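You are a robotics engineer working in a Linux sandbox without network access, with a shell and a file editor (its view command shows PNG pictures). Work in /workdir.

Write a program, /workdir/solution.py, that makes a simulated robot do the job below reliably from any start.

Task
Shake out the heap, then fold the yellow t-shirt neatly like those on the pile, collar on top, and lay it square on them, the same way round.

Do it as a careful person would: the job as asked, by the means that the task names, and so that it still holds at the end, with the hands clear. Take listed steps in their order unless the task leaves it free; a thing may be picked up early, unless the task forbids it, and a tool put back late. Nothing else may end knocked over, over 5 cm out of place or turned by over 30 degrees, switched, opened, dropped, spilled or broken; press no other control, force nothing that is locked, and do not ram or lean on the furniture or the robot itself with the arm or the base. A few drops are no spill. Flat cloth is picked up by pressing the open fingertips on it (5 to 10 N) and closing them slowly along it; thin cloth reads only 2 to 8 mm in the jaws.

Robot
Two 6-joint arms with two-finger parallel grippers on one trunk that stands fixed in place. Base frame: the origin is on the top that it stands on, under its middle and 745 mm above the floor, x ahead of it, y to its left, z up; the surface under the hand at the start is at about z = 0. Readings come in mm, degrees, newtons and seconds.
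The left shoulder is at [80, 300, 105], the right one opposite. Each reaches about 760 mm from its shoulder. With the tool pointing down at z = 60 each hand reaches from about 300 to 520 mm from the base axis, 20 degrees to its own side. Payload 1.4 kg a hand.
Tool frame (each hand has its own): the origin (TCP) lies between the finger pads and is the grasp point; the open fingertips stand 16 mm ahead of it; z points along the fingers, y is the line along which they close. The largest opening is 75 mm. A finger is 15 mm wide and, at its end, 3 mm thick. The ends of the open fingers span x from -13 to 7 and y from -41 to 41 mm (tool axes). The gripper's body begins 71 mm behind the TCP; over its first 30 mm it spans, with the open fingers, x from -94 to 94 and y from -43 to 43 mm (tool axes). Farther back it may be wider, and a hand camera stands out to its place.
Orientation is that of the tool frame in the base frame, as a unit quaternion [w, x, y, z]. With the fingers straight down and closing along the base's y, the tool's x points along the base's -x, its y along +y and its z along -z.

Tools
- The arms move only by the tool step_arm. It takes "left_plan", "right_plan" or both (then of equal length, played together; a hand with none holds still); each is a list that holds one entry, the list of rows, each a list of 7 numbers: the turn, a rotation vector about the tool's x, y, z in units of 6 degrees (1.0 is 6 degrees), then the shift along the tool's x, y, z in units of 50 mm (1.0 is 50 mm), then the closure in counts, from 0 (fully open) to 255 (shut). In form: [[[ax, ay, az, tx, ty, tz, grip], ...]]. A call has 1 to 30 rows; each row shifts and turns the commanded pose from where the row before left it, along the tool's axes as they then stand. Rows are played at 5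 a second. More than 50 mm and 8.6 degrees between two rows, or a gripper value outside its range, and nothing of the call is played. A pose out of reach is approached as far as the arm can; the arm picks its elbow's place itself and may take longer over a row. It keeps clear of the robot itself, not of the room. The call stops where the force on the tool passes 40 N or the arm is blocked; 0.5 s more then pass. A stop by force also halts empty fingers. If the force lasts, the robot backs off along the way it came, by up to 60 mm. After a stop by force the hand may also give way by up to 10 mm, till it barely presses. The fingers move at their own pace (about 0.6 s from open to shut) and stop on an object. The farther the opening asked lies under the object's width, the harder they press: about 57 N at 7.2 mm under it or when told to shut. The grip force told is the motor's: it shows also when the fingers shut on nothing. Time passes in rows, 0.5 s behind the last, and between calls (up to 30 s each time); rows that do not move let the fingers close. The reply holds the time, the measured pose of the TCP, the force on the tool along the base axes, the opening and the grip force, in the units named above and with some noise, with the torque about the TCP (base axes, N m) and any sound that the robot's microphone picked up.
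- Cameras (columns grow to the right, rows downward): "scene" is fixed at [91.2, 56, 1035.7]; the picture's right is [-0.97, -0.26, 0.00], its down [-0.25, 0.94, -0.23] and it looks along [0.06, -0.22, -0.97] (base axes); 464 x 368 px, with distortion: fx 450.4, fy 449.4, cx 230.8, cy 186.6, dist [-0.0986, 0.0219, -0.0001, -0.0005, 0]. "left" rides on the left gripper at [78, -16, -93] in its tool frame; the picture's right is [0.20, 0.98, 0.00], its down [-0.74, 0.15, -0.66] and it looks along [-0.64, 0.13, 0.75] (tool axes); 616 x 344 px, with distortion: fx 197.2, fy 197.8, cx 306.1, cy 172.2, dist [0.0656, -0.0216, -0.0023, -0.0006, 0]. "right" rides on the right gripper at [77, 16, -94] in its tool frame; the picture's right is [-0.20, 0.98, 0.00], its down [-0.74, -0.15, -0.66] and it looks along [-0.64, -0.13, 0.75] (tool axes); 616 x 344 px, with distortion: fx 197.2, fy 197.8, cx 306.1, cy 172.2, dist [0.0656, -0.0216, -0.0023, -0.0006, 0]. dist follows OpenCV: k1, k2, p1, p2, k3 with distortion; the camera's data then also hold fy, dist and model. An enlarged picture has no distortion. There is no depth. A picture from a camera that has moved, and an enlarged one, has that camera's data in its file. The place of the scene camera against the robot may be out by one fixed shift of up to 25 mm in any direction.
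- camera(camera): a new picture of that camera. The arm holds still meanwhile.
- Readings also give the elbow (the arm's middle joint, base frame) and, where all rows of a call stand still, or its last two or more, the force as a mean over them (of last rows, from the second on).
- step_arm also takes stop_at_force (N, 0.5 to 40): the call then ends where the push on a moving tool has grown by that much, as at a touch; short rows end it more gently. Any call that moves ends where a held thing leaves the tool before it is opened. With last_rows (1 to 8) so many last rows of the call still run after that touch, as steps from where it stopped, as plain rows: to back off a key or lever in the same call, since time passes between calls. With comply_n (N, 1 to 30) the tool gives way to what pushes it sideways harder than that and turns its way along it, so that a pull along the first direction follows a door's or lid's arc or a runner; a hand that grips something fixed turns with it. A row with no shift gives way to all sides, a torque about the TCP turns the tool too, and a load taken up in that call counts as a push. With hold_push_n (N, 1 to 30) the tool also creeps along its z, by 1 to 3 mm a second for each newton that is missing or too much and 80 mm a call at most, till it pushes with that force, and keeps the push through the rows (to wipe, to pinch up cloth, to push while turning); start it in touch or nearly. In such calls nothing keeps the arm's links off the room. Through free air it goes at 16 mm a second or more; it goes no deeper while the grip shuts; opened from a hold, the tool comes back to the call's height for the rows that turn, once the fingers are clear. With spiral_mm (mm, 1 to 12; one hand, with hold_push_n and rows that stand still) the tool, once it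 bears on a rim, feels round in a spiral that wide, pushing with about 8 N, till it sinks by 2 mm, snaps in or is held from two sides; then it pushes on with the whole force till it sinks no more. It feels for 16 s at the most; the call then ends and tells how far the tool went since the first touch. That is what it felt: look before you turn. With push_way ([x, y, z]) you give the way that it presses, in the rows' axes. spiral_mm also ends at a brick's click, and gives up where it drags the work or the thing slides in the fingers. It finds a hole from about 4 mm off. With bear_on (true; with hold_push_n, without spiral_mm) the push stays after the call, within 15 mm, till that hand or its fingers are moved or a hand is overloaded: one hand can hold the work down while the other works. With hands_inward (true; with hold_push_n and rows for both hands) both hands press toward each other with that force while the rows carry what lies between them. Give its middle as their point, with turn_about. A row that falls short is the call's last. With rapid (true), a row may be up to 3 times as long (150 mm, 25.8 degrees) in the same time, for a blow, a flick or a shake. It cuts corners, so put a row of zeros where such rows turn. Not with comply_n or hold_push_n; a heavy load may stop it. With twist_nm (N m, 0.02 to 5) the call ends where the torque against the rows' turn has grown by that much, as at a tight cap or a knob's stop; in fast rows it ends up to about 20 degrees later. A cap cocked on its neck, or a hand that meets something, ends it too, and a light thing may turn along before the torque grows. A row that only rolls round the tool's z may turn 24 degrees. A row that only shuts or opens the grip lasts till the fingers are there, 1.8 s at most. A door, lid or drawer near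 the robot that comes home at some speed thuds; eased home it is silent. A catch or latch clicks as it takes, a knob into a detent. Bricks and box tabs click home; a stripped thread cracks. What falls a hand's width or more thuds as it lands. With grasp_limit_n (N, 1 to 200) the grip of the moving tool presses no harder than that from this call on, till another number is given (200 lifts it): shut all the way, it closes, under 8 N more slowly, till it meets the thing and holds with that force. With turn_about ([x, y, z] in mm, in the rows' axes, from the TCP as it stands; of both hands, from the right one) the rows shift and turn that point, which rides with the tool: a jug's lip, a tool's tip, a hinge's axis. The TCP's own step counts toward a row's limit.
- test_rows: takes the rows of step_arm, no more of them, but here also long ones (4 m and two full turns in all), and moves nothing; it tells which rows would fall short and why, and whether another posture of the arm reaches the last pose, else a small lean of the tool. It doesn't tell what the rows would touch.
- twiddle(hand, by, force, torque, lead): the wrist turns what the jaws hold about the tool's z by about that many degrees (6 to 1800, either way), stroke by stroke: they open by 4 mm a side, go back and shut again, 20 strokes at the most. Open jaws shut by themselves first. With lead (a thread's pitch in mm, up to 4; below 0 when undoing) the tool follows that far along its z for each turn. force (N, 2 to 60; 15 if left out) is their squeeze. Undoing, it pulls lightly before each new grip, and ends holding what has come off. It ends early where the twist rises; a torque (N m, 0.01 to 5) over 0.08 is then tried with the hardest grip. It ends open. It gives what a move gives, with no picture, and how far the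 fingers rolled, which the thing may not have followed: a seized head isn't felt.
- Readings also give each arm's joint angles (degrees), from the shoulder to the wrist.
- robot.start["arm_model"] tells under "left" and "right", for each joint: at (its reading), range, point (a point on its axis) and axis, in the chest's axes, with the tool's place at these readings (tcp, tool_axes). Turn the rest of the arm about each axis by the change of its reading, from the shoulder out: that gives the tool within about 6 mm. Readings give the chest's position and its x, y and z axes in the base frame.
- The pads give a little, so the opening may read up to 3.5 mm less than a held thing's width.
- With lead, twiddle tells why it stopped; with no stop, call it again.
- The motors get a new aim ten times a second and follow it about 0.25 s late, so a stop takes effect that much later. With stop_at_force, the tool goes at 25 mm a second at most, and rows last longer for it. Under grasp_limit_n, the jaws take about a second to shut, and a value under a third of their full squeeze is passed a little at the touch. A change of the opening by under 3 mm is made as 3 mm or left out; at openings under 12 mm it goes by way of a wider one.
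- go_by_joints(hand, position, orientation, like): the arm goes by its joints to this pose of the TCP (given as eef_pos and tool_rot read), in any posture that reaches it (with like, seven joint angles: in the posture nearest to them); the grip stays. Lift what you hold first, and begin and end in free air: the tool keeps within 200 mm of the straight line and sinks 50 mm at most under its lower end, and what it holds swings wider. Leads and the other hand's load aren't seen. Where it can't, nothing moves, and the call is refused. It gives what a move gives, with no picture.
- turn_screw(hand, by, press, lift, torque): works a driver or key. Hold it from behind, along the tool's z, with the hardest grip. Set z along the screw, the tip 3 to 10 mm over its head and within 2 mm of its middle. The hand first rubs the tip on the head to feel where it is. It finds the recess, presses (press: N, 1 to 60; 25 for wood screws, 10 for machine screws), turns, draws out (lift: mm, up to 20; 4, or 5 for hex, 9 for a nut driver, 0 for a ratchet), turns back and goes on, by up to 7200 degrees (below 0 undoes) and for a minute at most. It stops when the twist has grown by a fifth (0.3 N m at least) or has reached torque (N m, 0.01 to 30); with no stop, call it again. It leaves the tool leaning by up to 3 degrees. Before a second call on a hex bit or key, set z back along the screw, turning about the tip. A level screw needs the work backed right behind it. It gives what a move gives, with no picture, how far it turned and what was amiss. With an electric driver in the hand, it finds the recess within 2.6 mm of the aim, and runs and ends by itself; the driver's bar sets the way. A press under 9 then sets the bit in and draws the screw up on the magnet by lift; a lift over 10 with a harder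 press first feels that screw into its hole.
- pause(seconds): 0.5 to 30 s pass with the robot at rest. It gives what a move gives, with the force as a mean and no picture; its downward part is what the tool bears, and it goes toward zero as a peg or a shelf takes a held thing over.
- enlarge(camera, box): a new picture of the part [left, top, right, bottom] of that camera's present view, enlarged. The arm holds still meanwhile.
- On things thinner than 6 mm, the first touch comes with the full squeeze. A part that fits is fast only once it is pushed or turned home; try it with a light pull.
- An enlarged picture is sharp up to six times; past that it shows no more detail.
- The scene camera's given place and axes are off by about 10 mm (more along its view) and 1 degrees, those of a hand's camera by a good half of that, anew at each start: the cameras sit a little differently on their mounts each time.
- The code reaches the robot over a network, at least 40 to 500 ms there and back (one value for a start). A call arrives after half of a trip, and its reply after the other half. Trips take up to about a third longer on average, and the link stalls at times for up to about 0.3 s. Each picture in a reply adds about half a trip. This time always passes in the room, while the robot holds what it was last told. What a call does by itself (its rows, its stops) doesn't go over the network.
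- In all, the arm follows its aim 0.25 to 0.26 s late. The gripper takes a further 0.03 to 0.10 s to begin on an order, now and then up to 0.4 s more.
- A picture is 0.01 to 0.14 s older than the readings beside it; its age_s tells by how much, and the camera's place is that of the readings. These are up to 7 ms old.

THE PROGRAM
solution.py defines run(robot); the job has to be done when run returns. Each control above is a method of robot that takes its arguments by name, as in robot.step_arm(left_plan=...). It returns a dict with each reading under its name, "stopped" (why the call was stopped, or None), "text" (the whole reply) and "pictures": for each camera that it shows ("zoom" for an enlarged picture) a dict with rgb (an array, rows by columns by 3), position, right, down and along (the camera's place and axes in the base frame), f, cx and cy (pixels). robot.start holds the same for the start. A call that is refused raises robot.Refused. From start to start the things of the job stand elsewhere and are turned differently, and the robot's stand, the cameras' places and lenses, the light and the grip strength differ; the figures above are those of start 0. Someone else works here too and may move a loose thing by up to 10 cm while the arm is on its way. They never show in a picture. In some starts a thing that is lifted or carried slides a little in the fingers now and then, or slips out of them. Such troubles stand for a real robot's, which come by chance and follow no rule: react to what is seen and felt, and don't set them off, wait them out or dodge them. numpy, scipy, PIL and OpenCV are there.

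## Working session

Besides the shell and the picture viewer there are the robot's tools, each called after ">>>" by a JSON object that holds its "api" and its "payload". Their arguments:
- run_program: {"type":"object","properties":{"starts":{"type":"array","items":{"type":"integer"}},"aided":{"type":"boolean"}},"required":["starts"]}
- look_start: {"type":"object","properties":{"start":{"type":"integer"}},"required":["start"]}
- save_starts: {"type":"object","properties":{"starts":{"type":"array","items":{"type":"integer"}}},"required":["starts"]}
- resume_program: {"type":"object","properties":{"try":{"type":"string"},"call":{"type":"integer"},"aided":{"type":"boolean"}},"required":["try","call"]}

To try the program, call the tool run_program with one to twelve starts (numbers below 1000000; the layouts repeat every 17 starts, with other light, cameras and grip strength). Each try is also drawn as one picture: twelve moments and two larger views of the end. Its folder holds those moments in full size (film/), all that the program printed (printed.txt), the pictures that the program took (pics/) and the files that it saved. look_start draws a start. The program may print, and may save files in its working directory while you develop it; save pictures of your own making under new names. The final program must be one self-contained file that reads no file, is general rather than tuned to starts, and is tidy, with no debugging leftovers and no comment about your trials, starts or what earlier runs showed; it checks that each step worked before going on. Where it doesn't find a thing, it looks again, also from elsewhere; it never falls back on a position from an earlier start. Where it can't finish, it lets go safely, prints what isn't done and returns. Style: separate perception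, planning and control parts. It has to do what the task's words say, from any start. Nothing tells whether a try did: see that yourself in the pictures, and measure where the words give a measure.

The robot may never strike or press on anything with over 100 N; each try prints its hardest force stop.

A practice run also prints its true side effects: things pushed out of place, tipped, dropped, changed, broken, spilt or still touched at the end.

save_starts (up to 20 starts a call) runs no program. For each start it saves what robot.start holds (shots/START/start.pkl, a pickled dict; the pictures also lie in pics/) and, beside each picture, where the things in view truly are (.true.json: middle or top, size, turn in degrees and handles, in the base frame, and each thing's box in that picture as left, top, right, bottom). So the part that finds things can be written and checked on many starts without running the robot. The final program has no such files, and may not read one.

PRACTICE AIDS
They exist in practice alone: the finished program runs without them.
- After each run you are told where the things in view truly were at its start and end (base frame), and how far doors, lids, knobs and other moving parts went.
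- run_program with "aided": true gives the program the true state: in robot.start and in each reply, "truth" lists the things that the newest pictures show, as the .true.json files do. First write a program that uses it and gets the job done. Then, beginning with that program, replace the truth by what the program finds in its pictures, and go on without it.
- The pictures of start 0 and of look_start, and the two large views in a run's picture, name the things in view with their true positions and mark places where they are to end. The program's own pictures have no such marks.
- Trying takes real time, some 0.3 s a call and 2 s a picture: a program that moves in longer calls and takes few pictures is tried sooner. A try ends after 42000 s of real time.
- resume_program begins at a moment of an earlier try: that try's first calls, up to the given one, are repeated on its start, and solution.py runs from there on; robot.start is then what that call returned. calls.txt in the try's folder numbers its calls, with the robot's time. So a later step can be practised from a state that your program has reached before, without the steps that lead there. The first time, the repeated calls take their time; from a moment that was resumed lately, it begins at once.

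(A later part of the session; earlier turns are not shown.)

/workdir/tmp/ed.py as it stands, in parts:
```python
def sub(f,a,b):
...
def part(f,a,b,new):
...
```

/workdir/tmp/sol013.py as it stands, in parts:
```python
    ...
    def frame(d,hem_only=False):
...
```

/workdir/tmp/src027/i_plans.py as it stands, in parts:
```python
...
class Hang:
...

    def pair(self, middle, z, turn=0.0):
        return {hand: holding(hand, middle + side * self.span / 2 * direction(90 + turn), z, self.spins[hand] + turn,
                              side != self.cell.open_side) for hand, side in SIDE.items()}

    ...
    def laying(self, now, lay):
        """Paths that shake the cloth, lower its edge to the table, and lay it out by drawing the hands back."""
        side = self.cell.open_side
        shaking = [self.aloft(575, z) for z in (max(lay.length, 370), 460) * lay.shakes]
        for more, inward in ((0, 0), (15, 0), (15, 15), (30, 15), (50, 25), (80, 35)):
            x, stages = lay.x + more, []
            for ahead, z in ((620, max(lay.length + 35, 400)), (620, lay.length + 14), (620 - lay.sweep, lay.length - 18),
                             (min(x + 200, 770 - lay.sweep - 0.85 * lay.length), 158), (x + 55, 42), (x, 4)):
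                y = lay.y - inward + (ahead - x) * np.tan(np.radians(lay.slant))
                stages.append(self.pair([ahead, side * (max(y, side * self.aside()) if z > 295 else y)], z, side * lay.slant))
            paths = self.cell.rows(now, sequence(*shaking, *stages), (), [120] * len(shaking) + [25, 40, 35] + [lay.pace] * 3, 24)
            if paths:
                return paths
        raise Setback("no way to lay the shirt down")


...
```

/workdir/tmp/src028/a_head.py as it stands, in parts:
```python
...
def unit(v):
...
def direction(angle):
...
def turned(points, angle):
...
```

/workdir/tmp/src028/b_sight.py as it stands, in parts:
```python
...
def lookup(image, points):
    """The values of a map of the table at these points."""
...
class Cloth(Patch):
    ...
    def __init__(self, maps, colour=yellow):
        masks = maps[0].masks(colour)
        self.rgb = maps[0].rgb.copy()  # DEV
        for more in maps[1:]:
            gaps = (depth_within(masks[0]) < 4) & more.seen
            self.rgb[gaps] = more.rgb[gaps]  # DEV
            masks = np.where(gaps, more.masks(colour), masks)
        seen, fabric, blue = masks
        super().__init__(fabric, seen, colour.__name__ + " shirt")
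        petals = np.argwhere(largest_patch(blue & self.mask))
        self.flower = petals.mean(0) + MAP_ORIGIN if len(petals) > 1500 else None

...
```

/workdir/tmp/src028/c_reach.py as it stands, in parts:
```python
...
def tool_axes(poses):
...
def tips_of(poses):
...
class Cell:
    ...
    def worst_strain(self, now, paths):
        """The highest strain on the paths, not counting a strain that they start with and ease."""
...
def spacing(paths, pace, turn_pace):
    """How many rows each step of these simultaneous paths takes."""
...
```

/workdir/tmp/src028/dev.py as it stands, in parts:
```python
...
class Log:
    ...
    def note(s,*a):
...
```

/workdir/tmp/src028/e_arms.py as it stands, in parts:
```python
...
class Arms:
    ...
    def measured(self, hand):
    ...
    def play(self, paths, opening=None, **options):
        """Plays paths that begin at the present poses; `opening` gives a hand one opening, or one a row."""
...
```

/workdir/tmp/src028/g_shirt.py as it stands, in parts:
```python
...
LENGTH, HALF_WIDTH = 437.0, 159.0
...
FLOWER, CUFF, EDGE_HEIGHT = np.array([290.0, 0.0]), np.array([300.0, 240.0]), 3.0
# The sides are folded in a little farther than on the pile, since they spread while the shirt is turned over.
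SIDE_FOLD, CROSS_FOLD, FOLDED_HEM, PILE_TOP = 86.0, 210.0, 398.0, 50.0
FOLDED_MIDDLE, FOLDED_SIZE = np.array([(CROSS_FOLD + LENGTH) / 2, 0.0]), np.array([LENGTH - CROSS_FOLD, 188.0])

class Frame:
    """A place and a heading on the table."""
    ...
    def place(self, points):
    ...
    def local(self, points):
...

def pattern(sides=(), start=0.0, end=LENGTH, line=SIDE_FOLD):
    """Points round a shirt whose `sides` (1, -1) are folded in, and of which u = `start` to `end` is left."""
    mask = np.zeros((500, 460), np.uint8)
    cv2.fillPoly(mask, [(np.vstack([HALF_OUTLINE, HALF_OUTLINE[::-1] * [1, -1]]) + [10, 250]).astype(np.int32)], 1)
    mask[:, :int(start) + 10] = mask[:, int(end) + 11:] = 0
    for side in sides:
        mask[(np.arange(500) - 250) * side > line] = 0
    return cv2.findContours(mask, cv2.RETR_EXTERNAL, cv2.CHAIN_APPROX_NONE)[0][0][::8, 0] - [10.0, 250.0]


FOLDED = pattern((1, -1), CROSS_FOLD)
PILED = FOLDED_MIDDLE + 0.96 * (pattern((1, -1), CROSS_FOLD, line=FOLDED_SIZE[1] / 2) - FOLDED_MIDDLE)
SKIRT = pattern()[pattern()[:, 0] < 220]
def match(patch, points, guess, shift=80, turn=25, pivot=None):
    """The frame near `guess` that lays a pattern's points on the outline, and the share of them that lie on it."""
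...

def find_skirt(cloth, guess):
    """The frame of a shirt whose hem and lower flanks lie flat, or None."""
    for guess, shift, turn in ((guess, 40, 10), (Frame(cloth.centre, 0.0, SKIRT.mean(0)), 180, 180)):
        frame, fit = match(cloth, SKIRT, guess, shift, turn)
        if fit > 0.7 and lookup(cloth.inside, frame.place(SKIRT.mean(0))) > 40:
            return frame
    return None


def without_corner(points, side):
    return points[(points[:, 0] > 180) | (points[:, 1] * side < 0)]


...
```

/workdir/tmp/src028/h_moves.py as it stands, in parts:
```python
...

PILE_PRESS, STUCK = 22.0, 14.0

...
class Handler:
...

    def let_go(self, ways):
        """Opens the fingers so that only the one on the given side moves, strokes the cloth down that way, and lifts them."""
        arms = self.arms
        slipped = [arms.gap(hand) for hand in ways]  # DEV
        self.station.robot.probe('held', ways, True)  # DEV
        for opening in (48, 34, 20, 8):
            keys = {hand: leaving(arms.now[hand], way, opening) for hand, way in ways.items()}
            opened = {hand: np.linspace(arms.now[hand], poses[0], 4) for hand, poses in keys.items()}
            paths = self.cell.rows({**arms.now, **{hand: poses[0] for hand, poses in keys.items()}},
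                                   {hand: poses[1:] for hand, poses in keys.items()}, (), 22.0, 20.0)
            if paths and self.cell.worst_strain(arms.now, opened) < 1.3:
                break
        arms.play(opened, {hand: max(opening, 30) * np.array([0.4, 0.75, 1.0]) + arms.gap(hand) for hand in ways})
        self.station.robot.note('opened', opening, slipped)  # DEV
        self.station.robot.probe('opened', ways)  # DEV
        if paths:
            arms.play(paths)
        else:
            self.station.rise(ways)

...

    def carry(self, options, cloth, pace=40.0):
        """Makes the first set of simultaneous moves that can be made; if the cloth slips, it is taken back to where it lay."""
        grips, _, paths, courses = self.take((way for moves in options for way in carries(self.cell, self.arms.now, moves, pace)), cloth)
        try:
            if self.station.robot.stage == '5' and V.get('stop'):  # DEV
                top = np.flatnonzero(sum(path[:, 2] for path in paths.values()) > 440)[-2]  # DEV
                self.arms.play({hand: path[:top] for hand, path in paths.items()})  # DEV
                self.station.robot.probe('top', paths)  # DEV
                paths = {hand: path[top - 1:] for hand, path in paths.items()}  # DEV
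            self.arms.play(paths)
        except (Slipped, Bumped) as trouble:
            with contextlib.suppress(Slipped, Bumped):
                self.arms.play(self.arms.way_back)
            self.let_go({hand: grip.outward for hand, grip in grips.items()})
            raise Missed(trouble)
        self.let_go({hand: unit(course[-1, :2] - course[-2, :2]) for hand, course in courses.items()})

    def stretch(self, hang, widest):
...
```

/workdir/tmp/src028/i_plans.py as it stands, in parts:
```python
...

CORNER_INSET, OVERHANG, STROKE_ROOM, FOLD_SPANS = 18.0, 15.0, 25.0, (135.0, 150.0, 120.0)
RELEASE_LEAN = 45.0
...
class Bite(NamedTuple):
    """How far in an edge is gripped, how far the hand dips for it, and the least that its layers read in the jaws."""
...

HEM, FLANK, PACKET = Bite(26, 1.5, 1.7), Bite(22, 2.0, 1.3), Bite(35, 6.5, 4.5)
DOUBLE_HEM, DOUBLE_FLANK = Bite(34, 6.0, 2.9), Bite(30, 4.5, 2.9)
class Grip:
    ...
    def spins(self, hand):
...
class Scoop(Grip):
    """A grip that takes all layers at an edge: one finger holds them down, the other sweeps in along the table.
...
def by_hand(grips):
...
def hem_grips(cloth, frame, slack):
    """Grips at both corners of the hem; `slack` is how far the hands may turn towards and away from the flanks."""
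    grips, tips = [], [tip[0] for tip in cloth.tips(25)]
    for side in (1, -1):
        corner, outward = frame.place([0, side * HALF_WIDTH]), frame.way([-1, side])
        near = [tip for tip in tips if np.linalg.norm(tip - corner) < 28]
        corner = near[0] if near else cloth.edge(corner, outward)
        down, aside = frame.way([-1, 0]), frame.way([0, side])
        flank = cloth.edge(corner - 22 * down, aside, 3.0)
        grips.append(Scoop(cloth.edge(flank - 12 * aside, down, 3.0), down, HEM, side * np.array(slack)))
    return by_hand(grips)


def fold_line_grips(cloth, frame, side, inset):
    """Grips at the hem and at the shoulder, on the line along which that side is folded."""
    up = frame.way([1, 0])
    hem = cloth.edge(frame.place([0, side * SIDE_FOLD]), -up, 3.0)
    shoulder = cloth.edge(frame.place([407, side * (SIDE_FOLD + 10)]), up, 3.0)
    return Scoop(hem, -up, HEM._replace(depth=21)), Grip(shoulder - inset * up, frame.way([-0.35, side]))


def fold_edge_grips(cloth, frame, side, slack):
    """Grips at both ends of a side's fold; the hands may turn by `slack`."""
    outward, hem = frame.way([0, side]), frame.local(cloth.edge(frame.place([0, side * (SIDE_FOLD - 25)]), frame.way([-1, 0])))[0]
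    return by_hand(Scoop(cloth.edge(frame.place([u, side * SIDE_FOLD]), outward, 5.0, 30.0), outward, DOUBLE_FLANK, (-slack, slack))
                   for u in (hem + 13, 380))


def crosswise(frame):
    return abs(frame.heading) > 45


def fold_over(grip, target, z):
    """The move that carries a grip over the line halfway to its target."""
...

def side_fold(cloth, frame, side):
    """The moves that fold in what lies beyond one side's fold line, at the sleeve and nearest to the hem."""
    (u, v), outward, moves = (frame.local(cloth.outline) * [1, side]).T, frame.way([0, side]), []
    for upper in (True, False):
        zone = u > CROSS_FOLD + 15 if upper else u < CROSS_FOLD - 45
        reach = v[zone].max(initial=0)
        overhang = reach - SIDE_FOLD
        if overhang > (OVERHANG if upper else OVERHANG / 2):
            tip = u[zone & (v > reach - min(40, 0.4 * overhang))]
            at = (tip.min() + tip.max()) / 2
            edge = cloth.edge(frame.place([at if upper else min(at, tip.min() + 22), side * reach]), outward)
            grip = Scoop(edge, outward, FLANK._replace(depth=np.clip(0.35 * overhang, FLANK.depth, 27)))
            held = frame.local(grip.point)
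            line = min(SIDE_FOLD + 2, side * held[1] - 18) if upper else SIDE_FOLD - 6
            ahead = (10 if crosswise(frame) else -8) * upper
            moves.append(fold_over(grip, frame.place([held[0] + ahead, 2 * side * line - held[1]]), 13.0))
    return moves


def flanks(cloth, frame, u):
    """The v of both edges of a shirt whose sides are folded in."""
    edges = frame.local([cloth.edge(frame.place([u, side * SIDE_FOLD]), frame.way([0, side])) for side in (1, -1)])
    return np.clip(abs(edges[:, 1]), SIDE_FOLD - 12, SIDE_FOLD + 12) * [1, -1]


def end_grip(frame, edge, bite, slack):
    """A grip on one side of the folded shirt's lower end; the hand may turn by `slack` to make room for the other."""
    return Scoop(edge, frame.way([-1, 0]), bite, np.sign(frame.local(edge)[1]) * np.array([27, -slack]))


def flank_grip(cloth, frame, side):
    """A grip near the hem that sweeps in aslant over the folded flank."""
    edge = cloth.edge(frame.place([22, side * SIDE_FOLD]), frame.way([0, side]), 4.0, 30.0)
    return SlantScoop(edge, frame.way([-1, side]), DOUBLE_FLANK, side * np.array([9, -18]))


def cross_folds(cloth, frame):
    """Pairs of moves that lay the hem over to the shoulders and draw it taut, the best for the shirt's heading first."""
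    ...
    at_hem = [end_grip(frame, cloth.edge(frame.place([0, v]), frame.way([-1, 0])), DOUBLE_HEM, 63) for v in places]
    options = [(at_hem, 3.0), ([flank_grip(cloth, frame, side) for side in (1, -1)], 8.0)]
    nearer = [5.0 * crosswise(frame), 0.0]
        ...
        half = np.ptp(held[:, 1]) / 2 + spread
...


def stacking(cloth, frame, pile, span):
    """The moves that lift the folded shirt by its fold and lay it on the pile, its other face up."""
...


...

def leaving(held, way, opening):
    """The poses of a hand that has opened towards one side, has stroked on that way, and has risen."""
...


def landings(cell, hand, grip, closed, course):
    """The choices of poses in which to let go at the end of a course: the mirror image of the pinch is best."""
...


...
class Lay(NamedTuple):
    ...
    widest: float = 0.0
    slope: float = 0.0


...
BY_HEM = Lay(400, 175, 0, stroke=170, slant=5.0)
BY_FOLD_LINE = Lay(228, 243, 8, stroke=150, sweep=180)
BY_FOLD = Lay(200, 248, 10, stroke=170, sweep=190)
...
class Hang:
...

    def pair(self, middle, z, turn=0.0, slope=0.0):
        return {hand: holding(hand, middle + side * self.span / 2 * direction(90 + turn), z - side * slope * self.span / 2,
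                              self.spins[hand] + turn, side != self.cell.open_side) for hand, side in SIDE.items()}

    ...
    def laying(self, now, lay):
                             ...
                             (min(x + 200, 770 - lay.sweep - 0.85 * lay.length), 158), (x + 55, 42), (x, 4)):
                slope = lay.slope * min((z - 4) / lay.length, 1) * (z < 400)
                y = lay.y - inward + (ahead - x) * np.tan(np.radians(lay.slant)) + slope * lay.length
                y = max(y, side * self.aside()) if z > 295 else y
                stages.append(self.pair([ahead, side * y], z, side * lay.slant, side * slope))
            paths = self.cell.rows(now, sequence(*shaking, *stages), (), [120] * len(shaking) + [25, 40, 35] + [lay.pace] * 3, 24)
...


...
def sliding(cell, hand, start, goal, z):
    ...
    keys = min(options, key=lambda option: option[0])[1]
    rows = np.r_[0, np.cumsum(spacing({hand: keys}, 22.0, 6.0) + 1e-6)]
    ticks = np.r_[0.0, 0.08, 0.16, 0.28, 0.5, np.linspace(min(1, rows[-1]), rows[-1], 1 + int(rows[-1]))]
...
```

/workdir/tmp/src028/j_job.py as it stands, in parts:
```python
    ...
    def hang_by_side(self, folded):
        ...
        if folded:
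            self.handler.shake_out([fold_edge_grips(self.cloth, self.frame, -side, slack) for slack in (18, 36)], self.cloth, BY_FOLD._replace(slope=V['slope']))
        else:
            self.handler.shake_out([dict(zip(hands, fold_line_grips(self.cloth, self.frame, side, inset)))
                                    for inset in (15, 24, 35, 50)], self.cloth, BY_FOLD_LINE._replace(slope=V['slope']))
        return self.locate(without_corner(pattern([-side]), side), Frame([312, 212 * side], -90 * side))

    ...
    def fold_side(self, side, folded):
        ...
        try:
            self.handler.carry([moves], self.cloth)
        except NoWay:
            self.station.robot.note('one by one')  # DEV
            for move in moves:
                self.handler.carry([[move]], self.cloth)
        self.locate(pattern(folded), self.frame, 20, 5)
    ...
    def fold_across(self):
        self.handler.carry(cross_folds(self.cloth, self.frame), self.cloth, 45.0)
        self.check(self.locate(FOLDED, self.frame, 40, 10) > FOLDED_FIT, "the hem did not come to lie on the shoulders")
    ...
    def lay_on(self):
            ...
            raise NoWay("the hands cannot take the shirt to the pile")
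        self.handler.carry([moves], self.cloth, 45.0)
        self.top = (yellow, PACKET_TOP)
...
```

```bash
cd /workdir; cat src/dev.py tmp/k4.py tmp/k6.py tmp/ed.py tmp/dry.sh tmp/build.py
```

```text
import os,time,json,pickle,sys,traceback
import numpy as np
np.set_printoptions(precision=1,suppress=True,linewidth=220)
def start_no():
    import re
    return int(re.search(r'start(\d+)',os.getcwd()).group(1))
class Log:
    """wraps robot: logs every call to log.txt"""
    def __init__(s,robot):
        s._r=robot; s.start=robot.start; s.Refused=robot.Refused; s.t0=time.time(); s.n=0; s.f=open('log.txt','w'); s.truth=robot.start.get('truth'); s.recs=open('recs.pkl','wb')
    def note(s,*a):
        print('#',*a,file=s.f,flush=True)
    def keep(s,*a):
        with open('keep.pkl','ab') as f: pickle.dump((s.n,)+a,f)
    def show(s,name,rgb,marks=(),lines=()):
        import cv2
        name=name or s.name
        im=np.ascontiguousarray(rgb[120:,420:1380][::-1,::-1,::-1]); cv2.imwrite(f'map_{s.n:03d}_{name}.png',im)
        with open('maps.pkl','ab') as f: pickle.dump((f'map_{s.n:03d}_{name}.png',marks,lines,s.truth),f)
    probing=False; name='x'; stage='0'
    def trace(s): s.note(traceback.format_exc())
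    def job(s,J):
        import b_sight
        s.scene_probe=lambda name: s.show('p'+s.stage,b_sight.TableMap([J.station.scene()]).rgb); dry(J)
    def things(s): return things(s)
    def close_ups(s,J,name='above'):
        import cv2,j_job as j
        c=J.pile.place(j.FOLDED_MIDDLE); h=J.pile_hand
        try:
            v=J.station.view_from_above(h,c,125.); s.keep('view',name,v)
            cv2.imwrite(f'probe_6_{name}.jpg',v.rgb[...,::-1]); name=='above' and J.station.stand_clear(h)
        except j.Setback: pass
    def probe(s,name,hands,scene=False):
        if not s.probing or s.stage=='1': return
        import cv2
        for h in hands:
            im=s.camera(camera=h)['pictures'][h]['rgb']; cv2.imwrite(f'probe_{s.stage}_{name}_{h}.jpg',im[...,::-1])
        if scene: s.scene_probe(name)
    def __getattr__(s,name):
        fn=getattr(s._r,name)
        def call(**kw):
            r=fn(**kw); s.n+=1
            o=f"{s.n} {name} real={time.time()-s.t0:.0f} t={r.get('time_s')} "+' '.join(f'{k}={len(v[0]) if k.endswith("plan") else v}' for k,v in kw.items())
            for h in ('left','right'):
                if h+'_plan' in kw and h+'_eef_pos' in r:
                    o+=f" | {h[0]} {np.round(r[h+'_eef_pos'],1).tolist()} F={np.round(r[h+'_contact_force']).astype(int).tolist()} gap={r[h+'_finger_gap']}"
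            if r.get('stopped'): o+=' STOP '+r['stopped'][:90]
            ex=[l for l in r['text'].split('\n') if not l.startswith(('left_','right_','left joints','right joints','hardest','stops so','chest','time_s','taken','stopped')) and 'times' not in l]
            if ex: o+=' TEXT '+'; '.join(ex)
            if r.get('truth') and r.get('pictures'):
                s.truth=r['truth']
                for t in r['truth']:
                    if 'yellow' in t['name']: o+=f" TRUE own={np.array(t['own_corners']).astype(int).tolist()} neck={np.array(t['neck']).astype(int).tolist()} open={t['lies_open']} top={t['top_z']}"
            print(o,file=s.f,flush=True)
            pickle.dump((s.n,name,kw,{k:v for k,v in r.items() if k!='pictures'}),s.recs); s.recs.flush()
            return r
        return call
    def shirt(s):
        return [t for t in s.truth if 'yellow' in t['name']][0]
def guarded(fn):
    def run(robot):
        r=Log(robot)
        try: fn(r)
        except Exception: r.note(traceback.format_exc())
        print(' '*2500)
    return run
def stream(f):
    f=open(f,'rb'); o=[]
    while True:
        try:o.append(pickle.load(f))
        except EOFError: return o
def dry(J):
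    """in a dry run, the looks give a made-up shirt near the expected place"""
    if 'tmp' not in os.getcwd(): return
    sys.path.insert(0,'/workdir/tmp'); import lm,j_job as j
    rng=np.random.default_rng(start_no()); g=lm.side_of(start_no())
    t=[t for t in J.station.robot.start['truth'] if 'pink' in t['name']] or [dict(centre=[55,583],yaw=-104)]; home=j.Frame(np.array(t[0]['centre'][:2]),t[0]['yaw']+90,j.FOLDED_MIDDLE)
    def jog(F,k=1): return j.Frame(F.place([200,0])+rng.normal(0,8*k,2),F.heading+rng.normal(0,2.5*k),[200,0])
    def locate(points,guess,*a):
        name=J.station.robot.name; J.shape=points
        J.station.park(); J.frame=jog(guess,.2 if a else 1); J.cloth=lm.synth(j.pattern(end=295) if points is j.SKIRT else points if np.ptp(points[:,0])<350 else j.pattern([k for k in (1,-1) if (points[:,1]*k).max()<120]),J.frame,g>0 and name=='hem'); J.station.robot.note('located',name); J.fit=.95; return .95
    def see_top(place):
        abs(place[1])<380 and J.station.stand_clear(J.pile_hand); (abs(place[1])>380 or start_no()%2) and J.station.view_from_above(J.pile_hand,place); return lm.synth(j.FOLDED,jog(J.pile) if J.pile else home,True)
    J.station.robot.scene_probe=lambda n:0; j.match=lambda c,p,guess,*a:(jog(guess),.9); j.find_skirt=lambda c,f:f
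    J.locate=locate; J.see_top=see_top; j.Cloth.has_left=lambda *a:False; j.Calibration.add_survey=lambda *a:0
    import f_station; j.patch_in=f_station.patch_in=lambda v,*a:(2e4*(v.position[1]*g>0),home.place(j.FOLDED_MIDDLE))
def things(robot):
    return [(t['name'][7:10],*t['centre'][:2],t.get('yaw',t.get('top_z'))) for t in robot.truth or []]
import sys; from lm import *
def seam(rgb,cloth,frame):
    g=ndimage.gaussian_filter(rgb[...,1].astype(np.float32),0.8)
    E=np.array([cloth.edge(frame.place([0,v]),frame.way([-1,0]),3.,25.) for v in range(-130,131,10)])
    P=E[:,None]+np.arange(2,32)[:,None]*frame.way([1,0])
    a=np.mean([ndimage.map_coordinates(g,np.moveaxis(P+d*frame.way([0,1])-MAP_ORIGIN,-1,0),order=1) for d in range(-4,5,2)],0)
    dip=(np.minimum(a[:,:-8],a[:,8:])-a[:,4:-4])/np.maximum(a[:,4:-4],1)
    m=np.median(ndimage.maximum_filter1d(dip,3,axis=1),0); return 100*m.max(),m.argmax()+6
for name,t,y in each(sys.argv[1],('cuff','hem')):
    if y is None: continue
    try: c=Cloth([t])
    except Setback: continue
    h,i=np.array(y['own_corners'])[:2,:2]; o=[]
    for a in range(0,360,90):
        F,fit=match(c,SKIRT,Frame(c.centre,a,SKIRT.mean(0)),180,45)
        if fit>.62 and lookup(c.inside,F.place(SKIRT.mean(0)))>40:
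            ok=np.linalg.norm(F.origin-(h+i)/2)<45 and np.linalg.norm(h-i)>240; s=seam(t.rgb,c,F)
            o.append(f"{'OK ' if ok else 'no '}{F.heading:4.0f} fit {fit:.2f} seam {s[0]:4.1f}@{s[1]}")
    print(name.replace('_start',' ').ljust(20),' | '.join(o),flush=True)
import sys,re,collections; from lm import *
num=lambda s:np.array(re.findall(r'-?\d+\.?\d*',s),float); D=collections.defaultdict(list)
for run in sys.argv[1].split(','):
  for d in sorted(glob.glob(f'/workdir/runs/{run}_start*')):
    s=int(d.split('start')[-1]); R='LR'[side_of(s)<0]
    if s==106: continue
    L=open(d+'/log.txt').read().split('\n'); o={}; F=None; n=0
    for l in L:
        if l.startswith('# pinched'): w=l.split(); o[w[2]]=(num(l[l.index('['):]),float(w[8]))
        if l.startswith('# Missed'): o={}
        if l.startswith(('# located','# margins')):
            name=l.split()[2] if 'located' in l else 'T1'
            if name=='side': n+=1; name+=str(n)
            if F and len(o)==2 and name in('side1','side2','half','T1'):
                for h in o: D[R,name,h].append([*turned(o[h][0][:2],-F.heading),o[h][1]])
            o={}
            if 'located' in l: a=num(l); F=Frame(a[:2],a[2])
for k in sorted(D): a=np.array(D[k]); print(k,len(a),'u,v,gap mean',a.mean(0),'sd',a.std(0))
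def sub(f,a,b):
    f='/workdir/src/'+f+'.py'; s=open(f).read(); assert s.count(a)==1,(f,a,s.count(a)); open(f,'w').write(s.replace(a,b))
def part(f,a,b,new):
    f='/workdir/src/'+f+'.py'; s=open(f).read(); i=s.index(a); j=s.index(b,i) if b else len(s); open(f,'w').write(s[:i]+new+s[j:])
cd /workdir; a=("$@"); n=$(( (${#a[@]}+1)/2 )); (python tmp/fake.py ${a[@]:0:n} > tmp/o1.txt 2>&1 & python tmp/fake.py ${a[@]:n} > tmp/o2.txt 2>&1; wait); cat tmp/o1.txt tmp/o2.txt | cut -c1-330
for s in "$@"; do grep -v "lies folded\|^ *$" tmp/f_start$s/out.txt | sed "s/^/$s /" | cut -c1-200; done
# build.py [out] -> one tidy file
import re,sys
order='a_head b_sight g_shirt c_reach d_calib i_plans e_arms f_station h_moves j_job'.split()
parts=[]
for m in order:
    L=[l for l in open(f'/workdir/src/{m}.py').read().split('\n') if not l.endswith('# DEV') and not re.match(r'from [a-z]_\w+ import \*',l)]
    parts.append('\n'.join(L).strip('\n'))
s='\n\n\n'.join(parts)+'\n'
assert 'V[' not in s and 'DEV' not in s and '.note(' not in s
compile(s,'solution','exec'); open(sys.argv[1] if len(sys.argv)>1 else '/workdir/tmp/built.py','w').write(s); print(s.count('\n'),'lines; longest',max(map(len,s.split('\n'))))
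```

```bash
cd /workdir/tmp
cat > e29.py <<'EOF'
from ed import *
# --- 1,2 taper
part('g_shirt',"# The sides are folded in a little","FOLDED_MIDDLE, FOLDED_SIZE",
'''SIDE_FOLD, HEM_FOLD, CROSS_FOLD, PILE_TOP = 86.0, 75.0, 210.0, 50.0
''')
sub('g_shirt','''def pattern(sides=(), start=0.0, end=LENGTH, line=SIDE_FOLD):''',
'''def fold_line(u):
    """The v of a side's fold: inside the pile's edge, and more so at the hem, since the cloth spreads when it is turned over."""
    return np.interp(u, [0, 280], [HEM_FOLD, SIDE_FOLD])


def pattern(sides=(), start=0.0, end=LENGTH, line=fold_line):''')
sub('g_shirt',"mask[(np.arange(500) - 250) * side > line] = 0","mask[(np.arange(500)[:, None] - 250) * side > line(np.arange(460) - 10)] = 0")
sub('g_shirt',"line=FOLDED_SIZE[1] / 2) - FOLDED_MIDDLE)","line=lambda u: FOLDED_SIZE[1] / 2 + 0 * u) - FOLDED_MIDDLE)")
sub('i_plans',"CORNER_INSET, OVERHANG, STROKE_ROOM, FOLD_SPANS = 18.0, 15.0,","CORNER_INSET, OVERHANG, STROKE_ROOM, FOLD_SPANS = 15.0, 15.0,")
sub('i_plans',"hem = cloth.edge(frame.place([0, side * SIDE_FOLD]), -up, 3.0)","hem = cloth.edge(frame.place([0, side * HEM_FOLD]), -up, 3.0)")
part('i_plans',"def fold_edge_grips","def crosswise",'''def fold_edge_grips(cloth, frame, side, slack):
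    """Grips at both ends of a side's fold; the hands may turn by `slack`."""
    outward, hem = frame.way([0, side]), frame.local(cloth.edge(frame.place([0, side * (HEM_FOLD - 20)]), frame.way([-1, 0])))[0]
    edges = [cloth.edge(frame.place([u, side * fold_line(u)]), outward, 5.0, 30.0) for u in (hem + 13, 380)]
    return by_hand(Scoop(edge, outward, DOUBLE_FLANK, (-slack, slack)) for edge in edges)


''')
part('i_plans',"def side_fold","def end_grip",'''def side_fold(cloth, frame, side):
    """The moves that fold in what lies beyond one side's fold line, at the sleeve and nearest to the hem."""
    (u, v), outward, moves = (frame.local(cloth.outline) * [1, side]).T, frame.way([0, side]), []
    beyond = v - fold_line(u)
    for upper in (True, False):
        zone = u > CROSS_FOLD + 15 if upper else u < CROSS_FOLD - 45
        overhang = beyond[zone].max(initial=0)
        if overhang > OVERHANG + 5 * (not upper):
            tip = u[zone & (beyond > overhang - min(40, 0.4 * overhang))]
            at = min((tip.min() + tip.max()) / 2, np.inf if upper else tip.min() + 22)
            edge = cloth.edge(frame.place([at, side * (fold_line(at) + overhang)]), outward)
            grip = Scoop(edge, outward, FLANK._replace(depth=np.clip(0.35 * overhang, FLANK.depth, 27)))
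            held = frame.local(grip.point)
            line = min(fold_line(at) + (7 if upper else -3), side * held[1] - 14)
            ahead = (15 if crosswise(frame) else -13) * upper
            moves.append(fold_over(grip, frame.place([held[0] + ahead, 2 * side * line - held[1]]), 13.0))
    return moves


def flanks(cloth, frame, u):
    """The v of both edges of a shirt whose sides are folded in."""
    edges = frame.local([cloth.edge(frame.place([u, side * fold_line(u)]), frame.way([0, side])) for side in (1, -1)])
    return np.clip(abs(edges[:, 1]), fold_line(u) - 8, fold_line(u) + 14) * [1, -1]


''')
sub('i_plans',"edge = cloth.edge(frame.place([22, side * SIDE_FOLD]), frame.way([0, side]), 4.0, 30.0)","edge = cloth.edge(frame.place([22, side * HEM_FOLD]), frame.way([0, side]), 4.0, 30.0)")
part('i_plans',"    options = [(at_hem, 3.0)","def stacking",'''    options = [(at_hem, 7.0, 412.0), ([flank_grip(cloth, frame, side) for side in (1, -1)], 8.0, 402.0)]
    for grips, spread, hem in options[::-1 if crosswise(frame) else 1]:
        held = frame.local([grip.point for grip in grips])
        half = np.ptp(held[:, 1]) / 2 + spread
        yield [fold_over(grip, frame.place([hem - u, side * half]), 17.0) for grip, u, side in zip(grips, held[:, 0], (1, -1))]


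''')
# --- 3 climb
part('i_plans',"def leaving","def landings",'''def leaving(held, way, opening, climb):
    """The poses of a hand that has opened towards one side, has stroked on that way, climbing, and has risen."""
    closing = tool_axes(held)[:, 1]
    ahead = np.r_[np.sign(closing[:2] @ way) * closing[:2], np.zeros(4)]
    return held + opening * (np.c_[[0.5, 0.96, 1.08]] * ahead + abs(closing[2]) / 2 * UP) + np.c_[[1 + climb / 2, 1.5 + climb, 46]] * UP


''')
sub('h_moves',"def let_go(self, ways):","def let_go(self, ways, climb=0.0):")
sub('h_moves',"leaving(arms.now[hand], way, opening)","leaving(arms.now[hand], way, opening, climb)")
sub('h_moves',"def carry(self, options, cloth, pace=40.0):","def carry(self, options, cloth, pace=45.0, climb=0.0):")
sub('h_moves',"for hand, course in courses.items()})\n","for hand, course in courses.items()}, climb)\n")
sub('j_job',"self.handler.carry([moves], self.cloth)\n","self.handler.carry([moves], self.cloth, 40.0, 10.0)\n")
sub('j_job',"self.handler.carry([[move]], self.cloth)","self.handler.carry([[move]], self.cloth, 40.0, 10.0)")
sub('j_job',"self.frame), self.cloth, 45.0)","self.frame), self.cloth)")
sub('j_job',"self.handler.carry([moves], self.cloth, 45.0)","self.handler.carry([moves], self.cloth)")
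# --- 4 correction
sub('i_plans',"def landings(",'''def corrected(path, grip, course, held):
    """A path that ends where the cloth belongs which is really held, rather than the grip's point."""
    miss, way = np.clip(held - grip.point, -11, 11), unit(course[0, :2] - grip.point)
    shift = np.linspace(miss, turned(miss - 2 * (miss @ way) * way, course[-1, 3]), len(path))
    return path + np.pad(shift, ((0, 0), (0, 4)))


def landings(''')
part('h_moves',"        try:\n            if self.station.robot.stage == '5'","        except (Slipped, Bumped) as trouble:",'''        better = {hand: corrected(path, grips[hand], courses[hand], tips_of(self.arms.measured(hand))[:2]) for hand, path in paths.items()}
        for share in (1.0, 0.5):
            blend = {hand: path + share * (better[hand] - path) for hand, path in paths.items()}
            if self.cell.worst_strain(self.arms.now, blend) < 1.5:
                paths = blend
                self.station.robot.note('corrected', share, {h: (better[h] - p)[-1, :2] for h, p in paths.items()})  # DEV
                break
        try:
            self.arms.play(paths)
''')
# --- 5
sub('i_plans',"Bite(35, 6.5, 4.5)","Bite(37, 8.5, 4.5)")
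# --- slope out
sub('i_plans',"    slope: float = 0.0\n","")
sub('i_plans',"turn=0.0, slope=0.0):","turn=0.0):")
sub('i_plans','''direction(90 + turn), z - side * slope * self.span / 2,
                              self.spins[hand] + turn, side != self.cell.open_side) for hand, side in SIDE.items()}''','''direction(90 + turn), z, self.spins[hand] + turn,
                              side != self.cell.open_side) for hand, side in SIDE.items()}''')
sub('i_plans',"                slope = lay.slope * min((z - 4) / lay.length, 1) * (z < 400)\n","")
sub('i_plans'," + slope * lay.length\n","\n")
sub('i_plans',", side * lay.slant, side * slope))",", side * lay.slant))")
sub('j_job',"BY_FOLD._replace(slope=V['slope'])","BY_FOLD")
sub('j_job',"BY_FOLD_LINE._replace(slope=V['slope'])","BY_FOLD_LINE")
# --- 6 seam
sub('b_sight',"self.rgb = maps[0].rgb.copy()  # DEV","self.rgb = maps[0].rgb.copy()")
sub('b_sight',"self.rgb[gaps] = more.rgb[gaps]  # DEV","self.rgb[gaps] = more.rgb[gaps]")
part('g_shirt',"def find_skirt","def without_corner",'''def has_seam(cloth, frame):
    """Whether a darker line runs along the edge that the frame takes for the hem."""
    edge = np.array([cloth.edge(frame.place([0, v]), frame.way([-1, 0]), 3.0, 25.0) for v in range(-130, 131, 10)])
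    points = edge[:, None, None] + turned(np.stack(np.meshgrid(range(2, 32), range(-4, 5, 2)), -1), frame.heading)
    green = cv2.GaussianBlur(cloth.rgb[..., 1].astype(np.float32), (0, 0), 0.8)
    shade = ndimage.map_coordinates(green, np.moveaxis(points - MAP_ORIGIN, -1, 0), order=1).mean(1)
    dips = np.minimum(shade[:, :-8], shade[:, 8:]) / np.maximum(shade[:, 4:-4], 1) - 1
    return np.median(ndimage.maximum_filter1d(dips, 3, axis=1), 0).max() > 0.04


def find_skirt(cloth, guess):
    """The frame of a shirt whose hem and lower flanks lie flat, or None."""
    found = [match(cloth, SKIRT, guess, 40, 10)]
    found += [match(cloth, SKIRT, Frame(cloth.centre, heading, SKIRT.mean(0)), 180, 45) for heading in range(0, 360, 90)]
    found = [(frame, fit) for frame, fit in found if fit > 0.7 and lookup(cloth.inside, frame.place(SKIRT.mean(0))) > 40]
    return max(found, key=lambda one: one[1] + 0.35 * has_seam(cloth, one[0]))[0] if found else None


''')
sub('i_plans',"side * np.array(slack)))\n    return by_hand(grips)","side * np.array(slack)))\n    return dict(zip(SIDE, grips if abs(frame.heading) < 120 else grips[::-1]))")
# --- 8 slide
sub('h_moves',"PILE_PRESS, STUCK = 22.0, 14.0","PILE_PRESS, STUCK = 25.0, 14.0")
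sub('i_plans',"spacing({hand: keys}, 22.0, 6.0)","spacing({hand: keys}, 15.0, 5.0)")
EOF
python e29.py && python k4.py '028_start106/*' ; cat lm.py | head -50
```

```text
import sys,glob,time; sys.path.insert(0,'/workdir/src')
from g_shirt import *
from dev import stream
class T(TableMap):
    def __init__(s): pass
def load(f):
    t=T(); t.rgb=np.zeros(MAP_SHAPE+(3,),np.uint8); t.rgb[120:,420:1380]=cv2.imread(f)[::-1,::-1,::-1]; t.seen=ndimage.binary_closing(t.rgb.max(-1)>0,iterations=2); return t
def each(pat,names=None):
    for d in sorted(glob.glob('/workdir/runs/'+pat),key=lambda r:(r.split('_')[0],int(r.split('start')[-1].split('_')[0]))):
        try: M=stream(d+'/maps.pkl')
        except FileNotFoundError: continue
        for f,marks,lines,truth in M:
            if names and f[8:-4] not in names: continue
            y=[t for t in truth or [] if 'yellow' in t['name']]
            yield d.split('/')[-1]+' '+f[4:-4],load(d+'/'+f),y[0] if y else None
class Sheet:
    def __init__(s,sc=.5,box=(60,640,-380,380)): s.ims=[]; s.sc=sc; s.box=box
    def add(s,rgb,text='',pts=(),pts2=(),box=None):
        x0,x1,y0,y1=[int(v) for v in (box if box is not None else s.box)]; P=400
        im=np.pad(rgb,((P,P),(P,P),(0,0)))[x0+140+P:x1+140+P,y0+900+P:y1+900+P][::-1,::-1,::-1]
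        im=cv2.resize(np.ascontiguousarray(im),None,fx=s.sc,fy=s.sc,interpolation=cv2.INTER_AREA if s.sc<1 else cv2.INTER_CUBIC)
        for q,c,r in ((pts,(0,0,255),1),(pts2,(255,0,0),3)):
            for p in q: cv2.circle(im,(int((y1-p[1]-.5)*s.sc),int((x1-p[0]-.5)*s.sc)),r,c,-1)
        for k,t in enumerate(text.split('\n')): cv2.putText(im,t,(3,14+14*k),0,.45,(0,0,200),1)
        s.ims.append(im)
    def save(s,cols=4,name='a'):
        h=max(i.shape[0] for i in s.ims); w=max(i.shape[1] for i in s.ims); ims=[np.pad(i,((0,h-i.shape[0]),(0,w-i.shape[1]),(0,0))) for i in s.ims]
        while len(ims)%cols: ims.append(ims[0]*0)
        cv2.imwrite(f'/workdir/tmp/{name}.png',np.vstack([np.hstack(ims[i:i+cols]) for i in range(0,len(ims),cols)]))
import json,pickle
def picture(f):
    p={k:(np.array(v) if isinstance(v,list) else v) for k,v in json.load(open(f[:-4]+'.json')).items()}; p['rgb']=cv2.imread(f)[...,::-1]; return p
def side_of(s): return 1 if s%17 in (3,4,6,7,9,10,14,16) else -1
def synth(points,F,flower=False):
    t=T(); t.rgb=np.full(MAP_SHAPE+(3,),150,np.uint8); t.seen=np.ones(MAP_SHAPE,bool)
    cv2.fillPoly(t.rgb,[(F.place(points)-MAP_ORIGIN)[:,::-1].round().astype(np.int32)],(240,200,50))
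    if flower: cv2.circle(t.rgb,tuple(int(v) for v in (F.place(FLOWER)-MAP_ORIGIN)[::-1]),35,(90,110,230),-1)
    return Cloth([t])
np.set_printoptions(precision=1,suppress=True,linewidth=200)
def explain(C,now,paths,every=2):
    from c_reach import joint_angles,tool_axes,linkage,BALL_RADII,JOINT_LIMITS
    n=len(next(iter(paths.values())))
    for k in range(0,n,every):
        o=''; B={}; bad=False
        for h in SIDE:
            p=paths[h][k] if h in paths else now[h]; a,room=joint_angles(h,p[:3],tool_axes(p)); B[h]=linkage(h,a)[2]; d=np.degrees(a); m=np.minimum(d-JOINT_LIMITS[0],JOINT_LIMITS[1]-d)
            cl=C.clearance(h,B[h]); bad|=min(m.min(),room,cl)<0
            o+=f" {p.round().astype(int).tolist()} j{m.argmin()+1}:{m.min():.0f} rm{room:.0f} cl{cl:.0f} |"
        G=np.linalg.norm(B['left'][:,None]-B['right'],axis=-1)-BALL_RADII[:,None]-BALL_RADII
        if bad or G.min()<23 or k==0 or k>=n-every: print(k,o,round(G.min()),[int(v) for v in np.unravel_index(G.argmin(),G.shape)])Traceback (most recent call last):
  File "/workdir/tmp/k4.py", line 9, in <module>
    for name,t,y in each(sys.argv[1],('cuff','hem')):
                    ~~~~^^^^^^^^^^^^^^^^^^^^^^^^^^^^
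  File "/workdir/tmp/lm.py", line 9, in each
    for d in sorted(glob.glob('/workdir/runs/'+pat),key=lambda r:(r.split('_')[0],int(r.split('start')[-1].split('_')[0]))):
             ~~~~~~^^^^^^^^^^^^^^^^^^^^^^^^^^^^^^^^^^^^^^^^^^^^^^^^^^^^^^^^^^^^^^^^^^^^^^^^^^^^^^^^^^^^^^^^^^^^^^^^^^^^^^^^
  File "/workdir/tmp/lm.py", line 9, in <lambda>
    for d in sorted(glob.glob('/workdir/runs/'+pat),key=lambda r:(r.split('_')[0],int(r.split('start')[-1].split('_')[0]))):
                                                                                  ~~~^^^^^^^^^^^^^^^^^^^^^^^^^^^^^^^^^^^^
ValueError: invalid literal for int() with base 10: '106/map'
```

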